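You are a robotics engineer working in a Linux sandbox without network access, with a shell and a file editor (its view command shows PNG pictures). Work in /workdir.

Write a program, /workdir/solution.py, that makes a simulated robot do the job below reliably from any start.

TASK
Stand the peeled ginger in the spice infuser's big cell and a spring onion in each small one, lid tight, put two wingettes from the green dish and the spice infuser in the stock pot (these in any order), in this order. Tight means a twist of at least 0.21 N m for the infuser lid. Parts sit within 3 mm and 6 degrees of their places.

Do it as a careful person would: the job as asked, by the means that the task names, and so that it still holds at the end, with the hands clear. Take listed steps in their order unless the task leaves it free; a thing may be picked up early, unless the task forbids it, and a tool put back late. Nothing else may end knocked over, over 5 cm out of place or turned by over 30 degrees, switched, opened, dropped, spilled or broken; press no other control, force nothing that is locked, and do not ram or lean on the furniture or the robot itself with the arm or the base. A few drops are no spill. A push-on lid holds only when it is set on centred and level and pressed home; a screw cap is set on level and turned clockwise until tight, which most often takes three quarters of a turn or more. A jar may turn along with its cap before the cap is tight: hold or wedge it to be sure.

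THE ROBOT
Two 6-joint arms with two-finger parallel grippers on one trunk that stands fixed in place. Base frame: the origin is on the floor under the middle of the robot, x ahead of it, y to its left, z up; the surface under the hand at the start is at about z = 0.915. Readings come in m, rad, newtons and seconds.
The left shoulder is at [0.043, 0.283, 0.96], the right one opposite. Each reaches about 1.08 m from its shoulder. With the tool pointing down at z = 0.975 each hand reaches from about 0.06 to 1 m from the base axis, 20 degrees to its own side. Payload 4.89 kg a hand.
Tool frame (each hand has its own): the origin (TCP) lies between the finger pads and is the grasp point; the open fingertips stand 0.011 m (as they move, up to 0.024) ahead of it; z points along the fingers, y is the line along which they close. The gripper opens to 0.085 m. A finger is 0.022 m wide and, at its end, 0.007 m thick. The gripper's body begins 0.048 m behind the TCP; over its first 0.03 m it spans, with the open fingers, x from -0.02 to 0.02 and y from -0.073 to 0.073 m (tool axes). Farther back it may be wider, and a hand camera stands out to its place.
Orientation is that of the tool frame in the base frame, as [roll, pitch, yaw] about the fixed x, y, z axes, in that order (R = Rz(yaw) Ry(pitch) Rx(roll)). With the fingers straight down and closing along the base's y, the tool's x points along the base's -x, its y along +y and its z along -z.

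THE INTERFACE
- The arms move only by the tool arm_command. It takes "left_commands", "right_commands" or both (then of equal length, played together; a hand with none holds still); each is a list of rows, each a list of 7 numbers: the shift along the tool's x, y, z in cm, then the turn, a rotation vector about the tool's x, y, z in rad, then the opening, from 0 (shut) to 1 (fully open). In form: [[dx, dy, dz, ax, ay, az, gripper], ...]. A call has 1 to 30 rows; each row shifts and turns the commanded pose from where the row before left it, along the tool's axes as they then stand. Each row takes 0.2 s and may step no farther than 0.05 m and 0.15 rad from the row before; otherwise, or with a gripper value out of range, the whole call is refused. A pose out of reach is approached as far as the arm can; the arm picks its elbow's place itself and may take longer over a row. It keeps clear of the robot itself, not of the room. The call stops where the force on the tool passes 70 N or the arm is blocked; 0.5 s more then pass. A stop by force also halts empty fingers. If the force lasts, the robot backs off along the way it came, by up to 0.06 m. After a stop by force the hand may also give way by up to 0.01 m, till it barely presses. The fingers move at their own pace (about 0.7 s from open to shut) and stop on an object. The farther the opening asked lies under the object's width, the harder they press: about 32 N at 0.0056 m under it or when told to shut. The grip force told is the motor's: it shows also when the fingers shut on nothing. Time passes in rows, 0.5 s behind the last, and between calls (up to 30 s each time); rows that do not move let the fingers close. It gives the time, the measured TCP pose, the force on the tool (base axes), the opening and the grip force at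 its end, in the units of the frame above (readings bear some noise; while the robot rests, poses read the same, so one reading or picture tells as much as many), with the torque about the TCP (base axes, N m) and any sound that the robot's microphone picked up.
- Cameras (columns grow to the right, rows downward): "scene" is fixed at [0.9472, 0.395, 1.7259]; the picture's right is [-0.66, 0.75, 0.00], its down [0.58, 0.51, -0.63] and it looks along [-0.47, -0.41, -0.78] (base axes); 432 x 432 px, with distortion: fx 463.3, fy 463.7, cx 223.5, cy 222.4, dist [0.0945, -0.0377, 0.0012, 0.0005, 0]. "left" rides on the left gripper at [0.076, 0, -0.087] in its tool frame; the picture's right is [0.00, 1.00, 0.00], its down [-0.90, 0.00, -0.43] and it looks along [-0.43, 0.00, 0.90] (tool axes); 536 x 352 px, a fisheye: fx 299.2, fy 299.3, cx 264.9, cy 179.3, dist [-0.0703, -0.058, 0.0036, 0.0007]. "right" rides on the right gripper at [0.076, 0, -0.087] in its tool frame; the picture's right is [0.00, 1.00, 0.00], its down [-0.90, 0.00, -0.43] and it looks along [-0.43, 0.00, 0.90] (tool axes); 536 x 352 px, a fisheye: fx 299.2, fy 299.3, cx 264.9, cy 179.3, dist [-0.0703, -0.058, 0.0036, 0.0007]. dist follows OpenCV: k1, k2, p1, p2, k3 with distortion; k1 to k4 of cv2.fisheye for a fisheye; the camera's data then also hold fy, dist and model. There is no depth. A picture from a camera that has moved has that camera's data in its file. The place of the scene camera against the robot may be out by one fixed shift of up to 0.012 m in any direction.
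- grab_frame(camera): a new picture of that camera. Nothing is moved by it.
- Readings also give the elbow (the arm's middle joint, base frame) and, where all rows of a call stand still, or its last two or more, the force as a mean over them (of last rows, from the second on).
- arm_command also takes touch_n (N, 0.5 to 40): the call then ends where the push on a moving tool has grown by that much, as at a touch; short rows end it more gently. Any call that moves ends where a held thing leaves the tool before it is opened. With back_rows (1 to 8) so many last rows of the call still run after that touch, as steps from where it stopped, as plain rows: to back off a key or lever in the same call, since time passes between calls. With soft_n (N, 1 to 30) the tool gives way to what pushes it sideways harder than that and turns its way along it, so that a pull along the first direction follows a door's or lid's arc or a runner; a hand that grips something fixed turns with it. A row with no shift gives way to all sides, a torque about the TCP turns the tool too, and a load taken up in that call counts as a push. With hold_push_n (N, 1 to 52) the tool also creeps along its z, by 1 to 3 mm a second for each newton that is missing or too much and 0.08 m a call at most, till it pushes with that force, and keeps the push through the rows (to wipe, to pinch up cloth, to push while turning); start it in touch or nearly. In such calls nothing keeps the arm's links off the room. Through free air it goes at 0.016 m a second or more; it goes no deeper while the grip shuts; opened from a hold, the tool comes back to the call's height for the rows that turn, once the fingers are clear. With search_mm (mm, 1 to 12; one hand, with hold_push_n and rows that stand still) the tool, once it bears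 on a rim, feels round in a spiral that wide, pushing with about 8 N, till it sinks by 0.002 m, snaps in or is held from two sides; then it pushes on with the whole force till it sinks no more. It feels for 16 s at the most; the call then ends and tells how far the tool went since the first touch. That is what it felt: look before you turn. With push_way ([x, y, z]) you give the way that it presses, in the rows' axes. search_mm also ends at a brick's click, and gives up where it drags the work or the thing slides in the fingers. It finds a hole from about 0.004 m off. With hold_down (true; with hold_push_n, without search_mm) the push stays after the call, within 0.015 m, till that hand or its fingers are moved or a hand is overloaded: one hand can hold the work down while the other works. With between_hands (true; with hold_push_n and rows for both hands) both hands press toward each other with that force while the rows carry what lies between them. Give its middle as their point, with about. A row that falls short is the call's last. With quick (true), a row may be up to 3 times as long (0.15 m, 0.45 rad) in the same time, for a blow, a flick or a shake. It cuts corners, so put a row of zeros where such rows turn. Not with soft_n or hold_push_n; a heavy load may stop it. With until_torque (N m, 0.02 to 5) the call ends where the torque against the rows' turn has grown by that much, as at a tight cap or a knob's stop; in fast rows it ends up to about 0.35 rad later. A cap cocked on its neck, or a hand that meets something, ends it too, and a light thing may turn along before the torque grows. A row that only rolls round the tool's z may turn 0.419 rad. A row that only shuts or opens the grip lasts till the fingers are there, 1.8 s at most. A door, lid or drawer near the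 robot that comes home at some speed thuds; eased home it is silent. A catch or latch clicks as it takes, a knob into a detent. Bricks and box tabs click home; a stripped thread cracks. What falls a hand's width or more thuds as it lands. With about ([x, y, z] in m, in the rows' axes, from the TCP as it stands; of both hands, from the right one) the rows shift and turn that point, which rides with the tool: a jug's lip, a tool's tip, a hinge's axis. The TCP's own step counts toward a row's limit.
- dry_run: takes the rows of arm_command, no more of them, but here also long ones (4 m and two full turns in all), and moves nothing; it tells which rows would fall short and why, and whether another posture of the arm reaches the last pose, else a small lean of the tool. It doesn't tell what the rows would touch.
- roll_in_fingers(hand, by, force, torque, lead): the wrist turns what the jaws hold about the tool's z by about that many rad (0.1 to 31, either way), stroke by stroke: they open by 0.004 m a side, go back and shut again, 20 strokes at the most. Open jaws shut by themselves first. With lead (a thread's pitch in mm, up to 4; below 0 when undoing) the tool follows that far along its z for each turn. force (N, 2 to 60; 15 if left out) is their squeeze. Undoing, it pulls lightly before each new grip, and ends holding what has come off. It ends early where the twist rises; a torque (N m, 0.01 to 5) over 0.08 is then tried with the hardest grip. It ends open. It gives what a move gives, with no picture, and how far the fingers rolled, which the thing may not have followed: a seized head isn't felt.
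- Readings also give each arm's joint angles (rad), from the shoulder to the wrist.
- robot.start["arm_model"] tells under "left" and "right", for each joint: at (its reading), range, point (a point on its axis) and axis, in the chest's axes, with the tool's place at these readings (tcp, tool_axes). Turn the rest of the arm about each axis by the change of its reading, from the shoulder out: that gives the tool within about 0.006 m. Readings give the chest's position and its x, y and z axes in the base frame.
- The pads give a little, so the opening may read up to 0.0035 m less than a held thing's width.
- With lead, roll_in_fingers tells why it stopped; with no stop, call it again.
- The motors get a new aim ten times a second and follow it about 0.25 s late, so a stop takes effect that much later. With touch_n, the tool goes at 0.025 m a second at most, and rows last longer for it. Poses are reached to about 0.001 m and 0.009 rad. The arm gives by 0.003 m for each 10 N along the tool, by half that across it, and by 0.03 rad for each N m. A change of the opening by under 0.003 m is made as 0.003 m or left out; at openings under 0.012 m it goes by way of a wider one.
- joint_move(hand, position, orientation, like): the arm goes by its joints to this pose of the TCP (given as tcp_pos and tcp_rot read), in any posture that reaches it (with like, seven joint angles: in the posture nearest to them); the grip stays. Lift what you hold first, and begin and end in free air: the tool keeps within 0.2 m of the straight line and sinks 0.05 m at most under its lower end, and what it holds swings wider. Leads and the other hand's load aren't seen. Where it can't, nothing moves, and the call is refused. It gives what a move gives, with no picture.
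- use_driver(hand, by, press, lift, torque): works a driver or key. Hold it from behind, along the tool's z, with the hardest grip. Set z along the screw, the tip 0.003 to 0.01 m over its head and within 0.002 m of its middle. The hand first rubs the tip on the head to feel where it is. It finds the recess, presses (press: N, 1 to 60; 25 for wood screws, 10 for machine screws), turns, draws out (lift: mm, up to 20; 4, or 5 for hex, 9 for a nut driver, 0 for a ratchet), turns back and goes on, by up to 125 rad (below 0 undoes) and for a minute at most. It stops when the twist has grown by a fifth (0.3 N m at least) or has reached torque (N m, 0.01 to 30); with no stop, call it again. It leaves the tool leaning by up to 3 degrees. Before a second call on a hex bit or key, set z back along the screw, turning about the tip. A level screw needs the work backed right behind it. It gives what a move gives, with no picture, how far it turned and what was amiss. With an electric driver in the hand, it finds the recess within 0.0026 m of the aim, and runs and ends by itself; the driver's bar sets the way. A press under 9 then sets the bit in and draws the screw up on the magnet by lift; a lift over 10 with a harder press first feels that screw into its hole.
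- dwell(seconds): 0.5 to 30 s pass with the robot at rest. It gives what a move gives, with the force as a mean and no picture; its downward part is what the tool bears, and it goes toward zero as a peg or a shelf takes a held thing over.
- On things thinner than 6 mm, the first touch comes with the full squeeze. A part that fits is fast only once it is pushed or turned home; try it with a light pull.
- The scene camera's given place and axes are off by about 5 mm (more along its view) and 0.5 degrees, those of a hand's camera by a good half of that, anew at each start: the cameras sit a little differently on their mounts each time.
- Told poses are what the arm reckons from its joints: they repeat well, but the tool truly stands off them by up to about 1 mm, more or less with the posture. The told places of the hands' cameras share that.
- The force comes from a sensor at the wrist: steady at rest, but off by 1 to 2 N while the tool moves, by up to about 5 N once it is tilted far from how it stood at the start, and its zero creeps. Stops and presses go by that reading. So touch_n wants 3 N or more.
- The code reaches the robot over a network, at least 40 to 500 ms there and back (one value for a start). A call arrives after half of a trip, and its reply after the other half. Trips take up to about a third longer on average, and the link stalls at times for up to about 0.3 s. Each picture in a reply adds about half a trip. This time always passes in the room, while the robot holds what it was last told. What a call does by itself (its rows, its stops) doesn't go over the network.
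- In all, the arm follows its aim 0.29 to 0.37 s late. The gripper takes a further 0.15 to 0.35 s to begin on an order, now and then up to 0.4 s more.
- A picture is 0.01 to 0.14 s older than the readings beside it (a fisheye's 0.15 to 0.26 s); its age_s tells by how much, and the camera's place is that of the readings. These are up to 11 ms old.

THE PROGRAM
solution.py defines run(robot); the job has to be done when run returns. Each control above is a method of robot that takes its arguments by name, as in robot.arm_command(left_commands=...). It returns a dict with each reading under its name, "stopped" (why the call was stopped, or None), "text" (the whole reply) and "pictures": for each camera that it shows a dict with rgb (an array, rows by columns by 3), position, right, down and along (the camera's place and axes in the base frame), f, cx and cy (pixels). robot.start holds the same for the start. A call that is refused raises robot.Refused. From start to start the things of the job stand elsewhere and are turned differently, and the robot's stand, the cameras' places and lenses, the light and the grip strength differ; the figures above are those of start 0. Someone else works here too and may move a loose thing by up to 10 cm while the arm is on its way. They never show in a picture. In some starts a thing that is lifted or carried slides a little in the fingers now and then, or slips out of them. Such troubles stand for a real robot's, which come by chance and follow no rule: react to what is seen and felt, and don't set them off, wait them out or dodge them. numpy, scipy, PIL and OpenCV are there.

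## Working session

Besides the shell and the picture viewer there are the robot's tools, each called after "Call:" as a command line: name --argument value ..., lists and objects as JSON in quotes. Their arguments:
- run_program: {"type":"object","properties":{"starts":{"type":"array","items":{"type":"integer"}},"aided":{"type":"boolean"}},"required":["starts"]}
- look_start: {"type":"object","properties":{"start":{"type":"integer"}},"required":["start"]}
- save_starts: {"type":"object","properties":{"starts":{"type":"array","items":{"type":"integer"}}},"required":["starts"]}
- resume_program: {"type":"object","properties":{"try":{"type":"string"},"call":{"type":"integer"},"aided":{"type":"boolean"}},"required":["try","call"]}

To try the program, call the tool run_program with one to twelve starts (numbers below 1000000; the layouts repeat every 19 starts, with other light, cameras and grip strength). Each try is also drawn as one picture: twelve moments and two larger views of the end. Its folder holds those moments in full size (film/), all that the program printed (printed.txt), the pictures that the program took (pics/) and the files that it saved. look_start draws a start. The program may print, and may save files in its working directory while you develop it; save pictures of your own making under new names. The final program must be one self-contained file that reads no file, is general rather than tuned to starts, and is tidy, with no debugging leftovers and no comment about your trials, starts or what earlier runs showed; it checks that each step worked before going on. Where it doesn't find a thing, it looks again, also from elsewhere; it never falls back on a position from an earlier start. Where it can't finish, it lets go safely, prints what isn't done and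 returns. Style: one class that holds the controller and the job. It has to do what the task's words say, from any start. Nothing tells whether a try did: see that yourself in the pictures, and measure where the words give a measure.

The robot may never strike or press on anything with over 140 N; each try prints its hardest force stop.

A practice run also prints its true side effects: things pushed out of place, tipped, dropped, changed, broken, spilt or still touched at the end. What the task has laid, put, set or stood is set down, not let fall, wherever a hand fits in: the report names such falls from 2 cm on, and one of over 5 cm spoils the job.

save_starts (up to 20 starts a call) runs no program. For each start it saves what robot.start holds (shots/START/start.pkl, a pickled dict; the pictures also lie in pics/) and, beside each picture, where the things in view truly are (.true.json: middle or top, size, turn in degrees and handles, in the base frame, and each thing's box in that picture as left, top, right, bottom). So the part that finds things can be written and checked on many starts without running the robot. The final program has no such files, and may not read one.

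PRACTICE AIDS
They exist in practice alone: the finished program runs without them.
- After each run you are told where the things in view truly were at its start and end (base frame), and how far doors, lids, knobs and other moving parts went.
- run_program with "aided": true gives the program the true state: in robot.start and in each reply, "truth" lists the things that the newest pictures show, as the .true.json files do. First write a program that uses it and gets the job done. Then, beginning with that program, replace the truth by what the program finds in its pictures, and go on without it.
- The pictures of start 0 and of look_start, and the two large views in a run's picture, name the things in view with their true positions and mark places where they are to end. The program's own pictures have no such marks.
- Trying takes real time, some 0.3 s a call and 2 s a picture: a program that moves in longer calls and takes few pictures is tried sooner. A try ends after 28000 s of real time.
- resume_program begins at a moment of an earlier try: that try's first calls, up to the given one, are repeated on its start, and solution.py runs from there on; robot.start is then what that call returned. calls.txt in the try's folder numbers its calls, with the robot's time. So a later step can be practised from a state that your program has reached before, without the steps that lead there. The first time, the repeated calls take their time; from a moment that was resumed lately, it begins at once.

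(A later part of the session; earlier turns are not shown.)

Call:
run_program --starts '[0,7,11,13,16]' --aided true

```text
start 0: the program ran to its end; ended at 427 s after 184 calls; force stops 0; side effects: none; picture: runs/014_start0/film.png
truly, at the start (base frame, m): spice infuser middle [0.407, 0.123, 0.945], turned -98.0 degrees; peeled ginger piece middle [0.6, 0.155, 0.947], turned 0.0 degrees; spring onion piece middle [0.522, 0.157, 0.947], turned -90.0 degrees; spring onion piece middle [0.522, 0.107, 0.947], turned -90.0 degrees; spring onion piece middle [0.586, 0.103, 0.947], turned -90.0 degrees; infuser lid middle [0.56, 0.228, 0.937], turned -90.0 degrees; wingette middle [0.742, 0.218, 0.931], turned -86.0 degrees; wingette middle [0.678, 0.218, 0.931], turned -94.0 degrees; small white board middle [0.56, 0.175, 0.919], turned -90.0 degrees; stock pot middle [0.68, -0.217, 1.003], turned -90.0 degrees; chicken wing middle [0.633, -0.254, 0.94]; trivet middle [0.62, 0.39, 0.924], turned -90.0 degrees; salt canister lid middle [0.789, 0.077, 1.06], turned -28.0 degrees
truly, at the end (base frame, m): spice infuser middle [0.378, 0.0, 0.945], turned 1.0 degrees; peeled ginger piece middle [0.368, -0.001, 0.943], turned 2.0 degrees; spring onion piece middle [0.395, 0.0, 0.943], turned -6.0 degrees; spring onion piece middle [0.386, 0.014, 0.943], turned -40.0 degrees; spring onion piece middle [0.387, -0.014, 0.943], turned -143.0 degrees; infuser lid middle [0.56, 0.228, 0.937], turned -90.0 degrees; wingette middle [0.742, 0.218, 0.931], turned -86.0 degrees; wingette middle [0.678, 0.218, 0.931], turned -94.0 degrees; trivet middle [0.62, 0.388, 0.924], turned -90.0 degrees; green dish middle [0.71, 0.218, 0.921], turned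 -90.0 degrees; small white board middle [0.56, 0.175, 0.919], turned -90.0 degrees; ginger root middle [0.82, 0.37, 0.929], turned -70.0 degrees; garlic bulb middle [0.82, 0.48, 0.941], turned -90.0 degrees; salt canister lid middle [0.789, 0.077, 1.06], turned -28.0 degrees; red salt canister middle [0.789, 0.077, 0.989], turned -28.0 degrees; pot holder middle [0.623, 0.618, 0.918], its own corners [[0.534, 0.711, 0.919], [0.529, 0.534, 0.918], [0.706, 0.527, 0.919], [0.712, 0.704, 0.918]], 100% lying open
ft (array([0.6305, 0.3256, 0.9563]), (0.0, array([0., 0.])), 'cost', 0.0, 'gap', 0.2033) 0.0s
[168 390s]   spot lid (array([0.6307, 0.3259]), 'yaw', 0, 'tilt', 0.0, {'score': 0.5761}, 'err [70.7 97.9] true z 0.937 yaw -90.0 tilt 0')
[168 390s]   choose plan_grasp left (array([0.6307, 0.3259, 0.9563]), (0.0, array([0., 0.])), 'cost', 0.0, 'gap', 0.2035) 0.0s
[169 396s]      left ['move', 'lower'] 19 {'touch_n': 4} off [-0.1 -0.1 -1.2] z 0.9551 F [0.7, 0.2, 0.2] Mz -0.01 w 0.046 0.5 
[170 398s]      left ['move', 'set_fingers'] 1 {} off [-0.3 -0.4  1.2] z 0.9573 F [-0.7, -0.3, 6.4] Mz -0.02 w 0.0 22.0 
[171 399s]      left ['move', 'set_fingers'] 1 {} off [-0.2 -0.3  1. ] z 0.9573 F [-0.6, -0.1, 6.8] Mz -0.03 w 0.0 21.6 
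Trying again: the fingers did not get a hold.
[172 402s]      left ['move', 'set_fingers'] 1 {} off [-0.3 -0.3  1.2] z 0.9577 F [-0.1, -0.4, 0.3] Mz -0.02 w 0.012 0.0 
[174 406s]      right ['move', 'set_fingers'] 1 {} off [ 0.  -0.  -0.1] z 1.1593 F [0.2, -0.2, 0.3] Mz 0.01 w 0.0852 0.0 
[175 407s]      right ['move', 'rise'] 1 {} off [ 0. -0. -0.] z 1.1593 F [0.0, -0.4, 0.4] Mz 0.0 w 0.0852 0.1 
[175 407s]   choose plan_grasp left (array([0.6307, 0.3259, 0.9563]), (0.0, array([0., 0.])), 'cost', 0.0, 'gap', 0.2035) 0.0s
[177 409s]   spot lid (array([0.6306, 0.3256]), 'yaw', 0, 'tilt', 0.0, {'score': 0.5852}, 'err [70.6 97.6] true z 0.937 yaw -90.0 tilt 0')
[177 409s]   choose plan_grasp left (array([0.6306, 0.3256, 0.9563]), (0.0, array([0., 0.])), 'cost', 0.0, 'gap', 0.2033) 0.0s
[178 415s]      left ['move', 'lower'] 20 {'touch_n': 4} off [ 0.5 -0.2 -0.8] z 0.9555 F [0.2, 0.1, -0.2] Mz 0.0 w 0.046 0.0 
[179 418s]      left ['move', 'set_fingers'] 1 {} off [-0.2 -0.5  1.2] z 0.9573 F [-0.5, -0.7, 5.0] Mz -0.01 w 0.0 22.3 
[180 419s]      left ['move', 'set_fingers'] 1 {} off [-0.2 -0.4  0.9] z 0.9573 F [-1.2, -0.4, 5.0] Mz -0.02 w 0.0 21.9 
Trying again: the fingers did not get a hold.
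[181 421s]      left ['move', 'set_fingers'] 1 {} off [-0.2 -0.5  1.1] z 0.9577 F [-0.5, -0.5, 0.7] Mz -0.01 w 0.012 0.0 
[183 425s]      right ['move', 'set_fingers'] 1 {} off [ 0. -0. -0.] z 1.1593 F [-0.2, -0.2, 0.4] Mz 0.0 w 0.0852 0.1 
[184 426s]      right ['move', 'rise'] 1 {} off [ 0. -0. -0.] z 1.1593 F [0.0, 0.2, 0.2] Mz 0.01 w 0.0852 0.1 
Not done: putting the lid on, tightening the lid, checking the right camera, putting the infuser in the pot, putting the first wingette in the pot, putting the second wingette in the pot, drawing the hands back

start 7: the program ran to its end; ended at 546 s after 231 calls; force stops 0; side effects: none; picture: runs/014_start7/film.png
truly, at the start (base frame, m): spice infuser middle [0.523, 0.104, 0.945], turned 140.0 degrees; peeled ginger piece middle [0.7, 0.205, 0.947], turned 0.0 degrees; spring onion piece middle [0.622, 0.207, 0.947], turned -90.0 degrees; spring onion piece middle [0.622, 0.157, 0.947], turned -90.0 degrees; spring onion piece middle [0.686, 0.153, 0.947], turned -90.0 degrees; infuser lid middle [0.608, 0.3, 0.935], turned 161.0 degrees; wingette middle [0.851, 0.265, 0.931], turned -87.0 degrees; stock pot top [0.78, -0.167, 0.92], turned -90.0 degrees; wingette middle [0.787, 0.267, 0.931], turned -95.0 degrees; small white board middle [0.66, 0.225, 0.919], turned -90.0 degrees; trivet middle [0.72, 0.44, 0.924], turned -90.0 degrees; green dish middle [0.819, 0.266, 0.921], turned -91.0 degrees
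truly, at the end (base frame, m): infuser lid middle [0.781, -0.165, 0.985], turned 77.0 degrees; wingette middle [0.847, -0.199, 0.964], turned -177.0 degrees; wingette middle [0.749, -0.209, 0.951], turned 0.0 degrees; chicken wing middle [0.678, -0.532, 0.937]; top pantry drawers pan drawer middle [0.547, -0.38, 0.782], slid to 0.0 (shut 0.0, open 0.475); small white board middle [0.66, 0.225, 0.919], turned -90.0 degrees; trivet middle [0.72, 0.44, 0.924], turned -90.0 degrees; foam meat tray middle [0.723, -0.481, 0.938], turned -97.0 degrees; chicken wing middle [0.736, -0.428, 0.938]; soaked meat pad middle [0.722, -0.483, 0.922], its own corners [[0.666, -0.341, 0.921], [0.629, -0.597, 0.921], [0.769, -0.62, 0.928], [0.808, -0.368, 0.925]], 100% lying open
truly, parts that move: top pantry drawers pan drawer slides from 0 (shut) to 475 (open) mm: 0 at the start, 0 to 0 on the way, 0 at the end; top left drawers drawer slides from 0 (shut) to 475 (open) mm: 0 at the start, 0 to 0 on the way, 0 at the end; left rear knob turns from 180 (shut) to 0 (open) degrees: 180 at the start, 180 to 180 on the way, 180 at the end
(right hand): the force on the tool changed by as much as 
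[205 459s]      right ['move', 'set_fingers'] 1 {} off [ 0.1 -0.5  0.6] z 0.9928 F [-1.5, 0.7, 0.9] Mz 0.05 w 0.0448 0.0 
[206 462s] STEP stow_wingette
[207 466s]   choose plan_grasp left (array([0.848, 0.266, 0.946]), (-1.5009831567151235, array([0., 0.])), 'cost', 0.19, 'gap', 0.0554) 0.0s
[209 470s]   spot wingette (array([0.848, 0.266]), 'yaw', -86, 'tilt', 0.0, {'score': 0.8708}, 'err [-2.  1.] true z 0.931 yaw -88.0 tilt 0')
[209 470s]   choose plan_grasp left (array([0.848, 0.266, 0.946]), (-1.5009831567151235, array([0., 0.])), 'cost', 0.0, 'gap', 0.0554) 0.0s
[210 475s]      left ['move', 'lower'] 20 {'touch_n': 4} off [ 0.3  0.3 -1.6] z 0.9444 F [0.0, 0.9, 0.4] Mz 0.0 w 0.0484 0.1 
[211 476s]      left ['move', 'set_fingers'] 1 {} off [ 0.2  0.3 -1.1] z 0.9446 F [-0.4, 1.1, 0.6] Mz 0.0 w 0.0328 5.0 
[211 476s]   choose set_down left (array([0.629 , 0.185 , 0.9476]), (-2.356194490192345, array([0., 0.])), 'cost', 2.67, 'gap', 0.1622) 0.0s
[213 483s]      left ['move', 'lower'] 13 {'touch_n': 3} off [-0.1 -0.6  6.3] z 0.9479 F [0.0, 0.5, 0.8] Mz 0.01 w 0.0328 4.6  row 12 (left hand): the force on the tool changed by as much as 
[214 484s]      left ['move', 'set_fingers'] 1 {} off [-0.1 -0.5  0. ] z 0.9479 F [0.0, 0.4, 0.2] Mz 0.01 w 0.0487 0.1 
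[220 499s]   choose plan_grasp right (array([0.629, 0.185, 0.949]), (0.7853981633974483, array([0., 0.])), 'cost', 0.26, 'gap', 0.1003) 0.0s
[222 505s]   spot wingette (array([0.628, 0.186]), 'yaw', 42, 'tilt', 0.0, {'score': 0.8534}, 'err [-0.  3.] true z 0.934 yaw -137.0 tilt 0')
[222 505s]   choose plan_grasp right (array([0.628, 0.186, 0.949]), (0.7330382858376184, array([0., 0.])), 'cost', 0.01, 'gap', 0.1012) 0.0s
[223 510s]      right ['move', 'lower'] 21 {'touch_n': 4} off [0.6 0.6 0.5] z 0.9495 F [-0.2, -0.4, 0.6] Mz 0.02 w 0.0496 0.0 
[224 511s]      right ['move', 'set_fingers'] 1 {} off [0.5 0.5 0.6] z 0.9497 F [-0.1, -0.2, 0.6] Mz 0.01 w 0.0333 7.1 
[224 511s]   choose stow_wingette right (array([ 0.7466, -0.2226,  0.9502]), (-2.617993877991495, array([ 0.12, -0.24])), 'cost', 1.57, 'gap', 0.0046) 2.8s
[228 536s]      right ['move', 'lower'] 59 {'touch_n': 4} off [-0.1  0.2 20.9] z 0.9661 F [-0.9, 0.4, 1.2] Mz 0.0 w 0.0319 5.6  row 21 (right hand): the force on the tool changed by as much as
[229 538s]      right ['move', 'set_fingers'] 1 {} off [-0.2  0.1  0.2] z 0.9663 F [-1.1, 0.3, 0.8] Mz 0.01 w 0.0445 0.2 
[230 542s] STEP <lambda>

start 11: the program ran to its end; ended at 461 s after 176 calls; force stops 0; side effects: wingette was dropped, not set down; wingette was let fall 5 cm into its place; wingette was let fall 3 cm into its place; picture: runs/014_start11/film.png
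truly, at the start (base frame, m): spice infuser middle [0.697, 0.106, 0.945], turned -54.0 degrees; peeled ginger piece middle [0.8, 0.255, 0.947], turned 0.0 degrees; spring onion piece middle [0.722, 0.257, 0.947], turned -90.0 degrees; spring onion piece middle [0.722, 0.207, 0.947], turned -90.0 degrees; spring onion piece middle [0.786, 0.203, 0.947], turned -90.0 degrees; infuser lid middle [0.706, 0.329, 0.937], turned -36.0 degrees; wingette middle [0.883, 0.315, 0.931], turned -92.0 degrees; wingette middle [0.947, 0.318, 0.931], turned -84.0 degrees
truly, at the end (base frame, m): infuser lid middle [0.883, -0.115, 0.985], turned -158.0 degrees; wingette middle [0.875, -0.193, 0.958], turned 60.0 degrees
truly, parts that move: top pantry drawers pan drawer slides from 0 (shut) to 475 (open) mm: 0 at the start, 0 to 0 on the way, 0 at the end; top left drawers drawer slides from 0 (shut) to 475 (open) mm: 0 at the start, 0 to 0 on the way, 0 at the end
79s]      right ['move', 'set_fingers'] 1 {} off [-1.3 -0.3  0.2] z 1.0109 F [1.5, 1.9, -0.4] Mz -0.11 w 0.0444 0.1 
[151 382s] STEP stow_wingette
[152 386s]   choose plan_grasp left (array([0.9444, 0.3162, 0.947 ]), (-1.4311699866353502, array([0.1188, 0.0167])), 'cost', 0.91, 'gap', 0.0638) 0.0s
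[154 391s]   spot wingette (array([0.9541, 0.3166]), 'yaw', -82, 'tilt', 0.0, {'score': 0.8784}, 'err [-0.9 -0.4] true z 0.931 yaw -84.0 tilt 0')
[154 391s]   choose plan_grasp left (array([0.951 , 0.3185, 0.9476]), (-1.4311699866353502, array([ 0.1327, -0.0823])), 'cost', 0.95, 'gap', 0.0736) 0.0s
[155 396s]      left ['move', 'lower'] 20 {'touch_n': 4} off [ 0.2 -0.3  0. ] z 0.9476 F [-0.4, 0.1, 0.5] Mz 0.0 w 0.0483 0.1 
[156 397s]      left ['move', 'set_fingers'] 1 {} off [ 0.1 -0.2  0.1] z 0.9477 F [-0.4, 0.3, 0.2] Mz 0.0 w 0.032 4.4 
[156 397s]   choose set_down left (array([0.7347, 0.2376, 0.9507]), (-2.356194490192345, array([ 0.0141, -0.1556])), 'cost', 3.14, 'gap', 0.1626) 0.0s
[158 404s]      left ['move', 'lower'] 14 {'touch_n': 3} off [-0.1  0.7  6.5] z 0.9512 F [-0.7, 0.3, 0.6] Mz 0.01 w 0.032 4.6  row 13 (left hand): the force on the tool changed by as much as 
[159 405s]      left ['move', 'set_fingers'] 1 {} off [-0.1  0.6  0. ] z 0.9512 F [-0.7, -0.1, -0.4] Mz 0.01 w 0.0483 0.1 
[165 420s]   choose plan_grasp right (array([0.7287, 0.2277, 0.9497]), (0.7853981633974482, array([0.2828, 0.2828])), 'cost', 2.68, 'gap', 0.0835) 0.0s
[167 426s]   spot wingette (array([0.737, 0.24 ]), 'yaw', 42, 'tilt', 0.0, {'score': 0.7991}, 'err [3. 4.] true z 0.934 yaw -139.0 tilt 0')
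[167 426s]   choose plan_grasp right (array([0.7304, 0.234 , 0.9497]), (0.7330382858376185, array([0.2973, 0.2677])), 'cost', 2.41, 'gap', 0.0879) 0.0s
[168 431s]      right ['move', 'lower'] 19 {'touch_n': 4} off [ 0.4 -0.4 -0.1] z 0.9496 F [0.8, 0.3, 0.0] Mz 0.03 w 0.0499 0.0 
[169 432s]      right ['move', 'set_fingers'] 1 {} off [ 0.4 -0.3 -0. ] z 0.9497 F [0.8, 0.1, 0.5] Mz 0.04 w 0.0331 5.5 
[169 432s]   choose stow_wingette right (array([ 0.8676, -0.1882,  0.9589]), (-2.094395102393196, array([ 0.24, -0.24])), 'cost', 2.91, 'gap', 0.0072) 2.8s
[173 453s]      right ['move', 'lower'] 59 {'touch_n': 4} off [-0.7 -0.1 53.9] z 1.0078 F [1.3, 1.5, -0.2] Mz -0.1 w 0.032 3.7  row 5 (right hand): the force on the tool changed by as much as 
[174 454s]      right ['move', 'set_fingers'] 1 {} off [-0.6 -0.4  0.4] z 1.0082 F [0.4, 0.4, 0.0] Mz -0.04 w 0.0437 0.1 
[175 457s] STEP <lambda>

start 13: the program ran to its end; ended at 499 s after 178 calls; force stops 0; side effects: none; picture: runs/014_start13/film.png
truly, at the start (base frame, m): spice infuser middle [0.835, -0.042, 0.945], turned 12.0 degrees; peeled ginger piece middle [0.734, 0.104, 0.947], turned -2.0 degrees; spring onion piece middle [0.657, 0.108, 0.947], turned -92.0 degrees; spring onion piece middle [0.655, 0.059, 0.947], turned -92.0 degrees; spring onion piece middle [0.719, 0.052, 0.947], turned -92.0 degrees; infuser lid middle [0.666, 0.199, 0.937], turned 99.0 degrees; wingette middle [0.823, 0.164, 0.931], turned -95.0 degrees; wingette middle [0.887, 0.163, 0.931], turned -87.0 degrees; chicken wing middle [0.783, -0.304, 0.94]; stock pot middle [0.83, -0.267, 1.003], turned -90.0 degrees
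truly, at the end (base frame, m): infuser lid middle [0.83, -0.269, 0.985], turned -18.0 degrees; wingette middle [0.891, -0.315, 0.962], turned 99.0 degrees; wingette middle [0.887, -0.218, 0.945], turned -121.0 degrees; top left drawers drawer middle [0.598, 0.465, 0.784], slid to 0.0 (shut 0.0, open 0.475)
truly, parts that move: top left drawers drawer slides from 0 (shut) to 475 (open) mm: 0 at the start, 0 to 0 on the way, 0 at the end; left rear knob turns from 180 (shut) to 0 (open) degrees: 180 at the start, 180 to 180 on the way, 180 at the end
st', 0.19, 'gap', 0.0766) 0.0s
[154 421s]   spot wingette (array([0.824, 0.167]), 'yaw', 82, 'tilt', 0.0, {'score': 0.8429}, 'err [1. 3.] true z 0.931 yaw -95.0 tilt 0')
[154 421s]   choose plan_grasp left (array([0.824, 0.167, 0.946]), (1.4311699866353502, array([0., 0.])), 'cost', 0.0, 'gap', 0.077) 0.0s
[155 427s]      left ['move', 'lower'] 20 {'touch_n': 4} off [-0.7 -0.5  2.2] z 0.9482 F [-0.2, -0.2, 0.5] Mz 0.03 w 0.0491 0.1  row 20 (left hand): the force on the tool changed by as much as 
[156 428s]      left ['move', 'rise'] 1 {} off [-0.6 -0.3  0. ] z 0.9502 F [0.1, 0.2, -0.4] Mz 0.03 w 0.0491 0.0 
[157 429s]      left ['move', 'set_fingers'] 1 {} off [-0.5 -0.1  0.1] z 0.9503 F [-0.2, 0.2, -0.4] Mz 0.03 w 0.0328 4.8 
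[157 429s]   choose set_down left (array([0.675 , 0.0963, 0.9533]), (0.3926990816987242, array([0., 0.])), 'cost', 2.18, 'gap', 0.1916) 0.0s
[159 436s]      left ['move', 'lower'] 14 {'touch_n': 3} off [-0.3 -0.   6.2] z 0.9535 F [-0.4, -0.4, -0.1] Mz 0.04 w 0.0328 4.4  row 13 (left hand): the force on the tool changed by as much as 
[160 437s]      left ['move', 'set_fingers'] 1 {} off [-0.2 -0.   0. ] z 0.9535 F [-0.3, -0.5, -0.5] Mz 0.04 w 0.0491 0.1 
[166 451s]   choose plan_grasp right (array([0.675 , 0.0963, 0.949 ]), (0.3926990816987242, array([0., 0.])), 'cost', 0.27, 'gap', 0.1228) 0.0s
[168 457s]   spot wingette (array([0.674 , 0.0953]), 'yaw', 26, 'tilt', 0.0, {'score': 0.8444}, 'err [2.  0.3] true z 0.934 yaw -154.0 tilt 0')
[168 457s]   choose plan_grasp right (array([0.674 , 0.0953, 0.949 ]), (0.4537856055185256, array([0., 0.])), 'cost', 0.01, 'gap', 0.1228) 0.0s
[169 463s]      right ['move', 'lower'] 21 {'touch_n': 4} off [ 0.2 -0.3  0.6] z 0.9496 F [0.7, 0.0, 0.4] Mz 0.02 w 0.0497 0.0 
[170 465s]      right ['move', 'set_fingers'] 1 {} off [ 0.2 -0.3  0.6] z 0.9497 F [0.6, -0.2, 0.5] Mz 0.02 w 0.0324 2.7 
[171 467s]      right ['move', 'set_fingers'] 1 {} off [ 0.1 -0.2  0.7] z 0.9499 F [0.7, -0.1, 0.7] Mz 0.02 w 0.0317 10.8 
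[171 467s]   choose stow_wingette right (array([ 0.8866, -0.2239,  0.9518]), (1.0471975511965976, array([ 0.24, -0.  ])), 'cost', 1.37, 'gap', 0.007) 2.4s
[175 489s]      right ['move', 'lower'] 59 {'touch_n': 4} off [ 0.8  0.5 23.4] z 0.9702 F [0.8, -1.3, 0.7] Mz 0.01 w 0.0317 11.2  row 20 (right hand): the force on the tool changed by as much as
[176 491s]      right ['move', 'set_fingers'] 1 {} off [ 0.7  0.6 -0.1] z 0.9701 F [0.8, -0.8, -0.1] Mz 0.02 w 0.0436 0.1 
[177 495s] STEP <lambda>

start 16: the program ran to its end; ended at 328 s after 185 calls; force stops 0; side effects: none; picture: runs/014_start16/film.png
truly, at the start (base frame, m): spice infuser middle [0.608, 0.064, 0.945], turned 111.0 degrees; peeled ginger piece middle [0.8, 0.105, 0.947], turned 0.0 degrees; spring onion piece middle [0.722, 0.107, 0.947], turned -90.0 degrees; spring onion piece middle [0.722, 0.057, 0.947], turned -90.0 degrees; spring onion piece middle [0.786, 0.053, 0.947], turned -90.0 degrees; infuser lid middle [0.76, 0.178, 0.937], turned -90.0 degrees; wingette middle [0.942, 0.168, 0.931], turned -86.0 degrees; wingette middle [0.878, 0.168, 0.931], turned -94.0 degrees; chicken wing middle [0.833, -0.304, 0.94]; stock pot middle [0.88, -0.267, 1.003], turned -90.0 degrees; small white board middle [0.76, 0.125, 0.919], turned -90.0 degrees; trivet middle [0.82, 0.34, 0.924], turned -90.0 degrees
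truly, at the end (base frame, m): spice infuser middle [0.573, 0.001, 0.945], turned 0.0 degrees; peeled ginger piece middle [0.561, 0.0, 0.943], turned 0.0 degrees; spring onion piece middle [0.589, 0.0, 0.943], turned -172.0 degrees; spring onion piece middle [0.582, -0.013, 0.943], turned -149.0 degrees; infuser lid middle [0.76, 0.178, 0.937], turned -90.0 degrees; wingette middle [0.942, 0.168, 0.931], turned -86.0 degrees; wingette middle [0.878, 0.168, 0.931], turned -94.0 degrees; trivet middle [0.82, 0.34, 0.924], turned -90.0 degrees; green dish middle [0.91, 0.168, 0.921], turned -90.0 degrees; small white board middle [0.76, 0.125, 0.919], turned -90.0 degrees; ginger root middle [1.02, 0.32, 0.929], turned -70.0 degrees; garlic bulb middle [1.02, 0.43, 0.941], turned -90.0 degrees; salt canister lid middle [0.989, 0.027, 1.06], turned -28.0 degrees; pot holder middle [0.823, 0.567, 0.918], its own corners [[0.734, 0.661, 0.919], [0.729, 0.484, 0.918], [0.906, 0.477, 0.919], [0.912, 0.654, 0.918]], 100% lying open; red salt canister middle [0.989, 0.027, 0.989], turned -28.0 degrees; chicken broth bottle middle [1.14, 0.39, 1.025], turned -90.0 degrees
truly, parts that move: top left drawers drawer slides from 0 (shut) to 475 (open) mm: 0 at the start, 0 to 0 on the way, 0 at the end
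move', 'go'] 1 {} off [ 0.  -0.6 -0.3] z 0.9957 F [0.5, -0.1, 1.2] Mz -0.02 w 0.046 0.0 
[169 299s]   spot lid (array([0.8096, 0.2796]), 'yaw', 0, 'tilt', 0.0, {'score': 0.5724}, 'err [ 49.6 101.6] true z 0.937 yaw -90.0 tilt 0')
[169 299s]   choose plan_grasp left (array([0.8096, 0.2796, 0.9563]), (0.0, array([0., 0.])), 'cost', 0.0, 'gap', 0.2008) 0.0s
[170 304s]      left ['move', 'lower'] 20 {'touch_n': 4} off [-0.2 -0.7  0.1] z 0.9564 F [0.9, -0.4, 1.1] Mz -0.01 w 0.046 0.1 
[171 306s]      left ['move', 'set_fingers'] 1 {} off [-0.3 -0.6  0.5] z 0.9568 F [1.1, -0.3, 1.5] Mz -0.01 w 0.0 21.7 
[172 307s]      left ['move', 'set_fingers'] 1 {} off [-0.2 -0.4  0.4] z 0.9568 F [0.9, -0.1, 1.7] Mz -0.01 w 0.0 22.2 
Trying again: the fingers did not get a hold.
[173 308s]      left ['move', 'set_fingers'] 1 {} off [-0.1 -0.2  0.5] z 0.957 F [1.2, 0.1, 3.5] Mz -0.01 w 0.012 0.0 
[175 312s]      right ['move', 'set_fingers'] 1 {} off [-0.1  0.1  0.1] z 1.1604 F [0.1, -0.2, 0.7] Mz 0.0 w 0.0853 0.0 
[176 313s]      right ['move', 'rise'] 1 {} off [-0.1  0.1  0. ] z 1.1604 F [0.1, -0.5, 0.4] Mz 0.01 w 0.0853 0.0 
[176 313s]   choose plan_grasp left (array([0.8096, 0.2796, 0.9563]), (0.0, array([0., 0.])), 'cost', 0.0, 'gap', 0.2008) 0.0s
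[178 314s]   spot lid (array([0.8037, 0.2804]), 'yaw', 0, 'tilt', 0.0, {'score': 0.5622}, 'err [ 43.7 102.4] true z 0.937 yaw -90.0 tilt 0')
[178 314s]   choose plan_grasp left (array([0.8037, 0.2804, 0.9563]), (0.0, array([0., 0.])), 'cost', 0.0, 'gap', 0.2055) 0.0s
[179 320s]      left ['move', 'lower'] 21 {'touch_n': 4} off [ 0.3 -0.2  0.1] z 0.9564 F [0.1, -0.9, 1.7] Mz -0.01 w 0.046 0.0 
[180 322s]      left ['move', 'set_fingers'] 1 {} off [ 0.2 -0.3  0.4] z 0.9567 F [0.1, -0.9, 2.1] Mz -0.02 w 0.0 20.1 
[181 322s]      left ['move', 'set_fingers'] 1 {} off [ 0.2 -0.3  0.3] z 0.9567 F [0.2, -0.9, 2.1] Mz -0.01 w 0.0 20.0 
Trying again: the fingers did not get a hold.
[182 324s]      left ['move', 'set_fingers'] 1 {} off [-0.1 -0.4  0.7] z 0.9572 F [-0.7, -0.6, 1.3] Mz -0.03 w 0.012 0.1 
[184 327s]      right ['move', 'set_fingers'] 1 {} off [-0.1  0.   0. ] z 1.1604 F [0.1, -0.2, 0.6] Mz 0.0 w 0.0853 0.0 
[185 328s]      right ['move', 'rise'] 1 {} off [-0.  0.  0.] z 1.1604 F [0.0, -0.2, 0.4] Mz 0.0 w 0.0853 0.0 
Not done: putting the lid on, tightening the lid, checking the right camera, putting the infuser in the pot, putting the first wingette in the pot, putting the second wingette in the pot, drawing the hands back
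```

```bash
cd /workdir && ls runs/014_start0 && for s in 0 7 11 13 16; do echo == $s; grep -n "Trying\|While\|STEP\|TEXT\|bears" runs/014_start$s/printed.txt | cut -c1-200; done
```

```text
calls.txt
film
film.png
pics
printed.txt
shots.pkl
solution.py
states.pkl
== 0
1:[0 0s] STEP survey
2:[3 6s] STEP <lambda>
4:[11 24s] STEP bring_infuser
19:[23 57s] STEP fill_infuser
63:Trying again: the ginger does not go into its place.
115:Trying again: stopped in row 13 (left hand): the held thing left the tool; the commanded pose is now the measured one.
135:[137 324s] STEP put_lid_on
144:Trying again: the fingers did not get a hold.
154:Trying again: the fingers did not get a hold.
164:Trying again: the fingers did not get a hold.
174:Trying again: the fingers did not get a hold.
184:Trying again: the fingers did not get a hold.
== 7
1:[0 0s] STEP survey
2:[3 5s] STEP <lambda>
4:[11 18s] STEP bring_infuser
19:[24 48s] STEP fill_infuser
66:[70 156s] STEP put_lid_on
108:Trying again: the lid does not go into its place.
129:[133 271s] STEP tighten
138:The lid bears a twist of 0.39 N m.
140:[152 317s] STEP <lambda>
142:[160 332s] STEP stow_infuser
151:[171 370s] STEP stow_wingette
158:Trying again: stopped in row 1 (left hand): the held thing left the tool; the commanded pose is now the measured one.
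179:[206 462s] STEP stow_wingette
196:[230 542s] STEP <lambda>
== 11
1:[0 0s] STEP survey
2:[3 6s] STEP <lambda>
4:[11 20s] STEP bring_infuser
19:[23 45s] STEP fill_infuser
68:[71 158s] STEP put_lid_on
84:[87 202s] STEP tighten
93:The lid bears a twist of 0.37 N m.
95:[106 250s] STEP <lambda>
97:[114 264s] STEP stow_infuser
106:[125 303s] STEP stow_wingette
124:[151 382s] STEP stow_wingette
141:[175 457s] STEP <lambda>
== 13
1:[0 0s] STEP survey
2:[3 6s] STEP <lambda>
4:[11 21s] STEP bring_infuser
19:[24 58s] STEP fill_infuser
66:[70 172s] STEP put_lid_on
82:[86 217s] STEP tighten
91:The lid bears a twist of 0.36 N m.
93:[105 268s] STEP <lambda>
95:[113 284s] STEP stow_infuser
104:[125 326s] STEP stow_wingette
122:[151 413s] STEP stow_wingette
141:[177 495s] STEP <lambda>
== 16
1:[0 0s] STEP survey
2:[3 6s] STEP <lambda>
4:[11 20s] STEP bring_infuser
19:[24 51s] STEP fill_infuser
96:Trying again: the onion does not go into its place.
115:[119 242s] STEP put_lid_on
124:Trying again: the fingers did not get a hold.
140:Trying again: the fingers did not get a hold.
160:Trying again: the lid does not stay in one place.
181:Trying again: the fingers did not get a hold.
191:Trying again: the fingers did not get a hold.
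```

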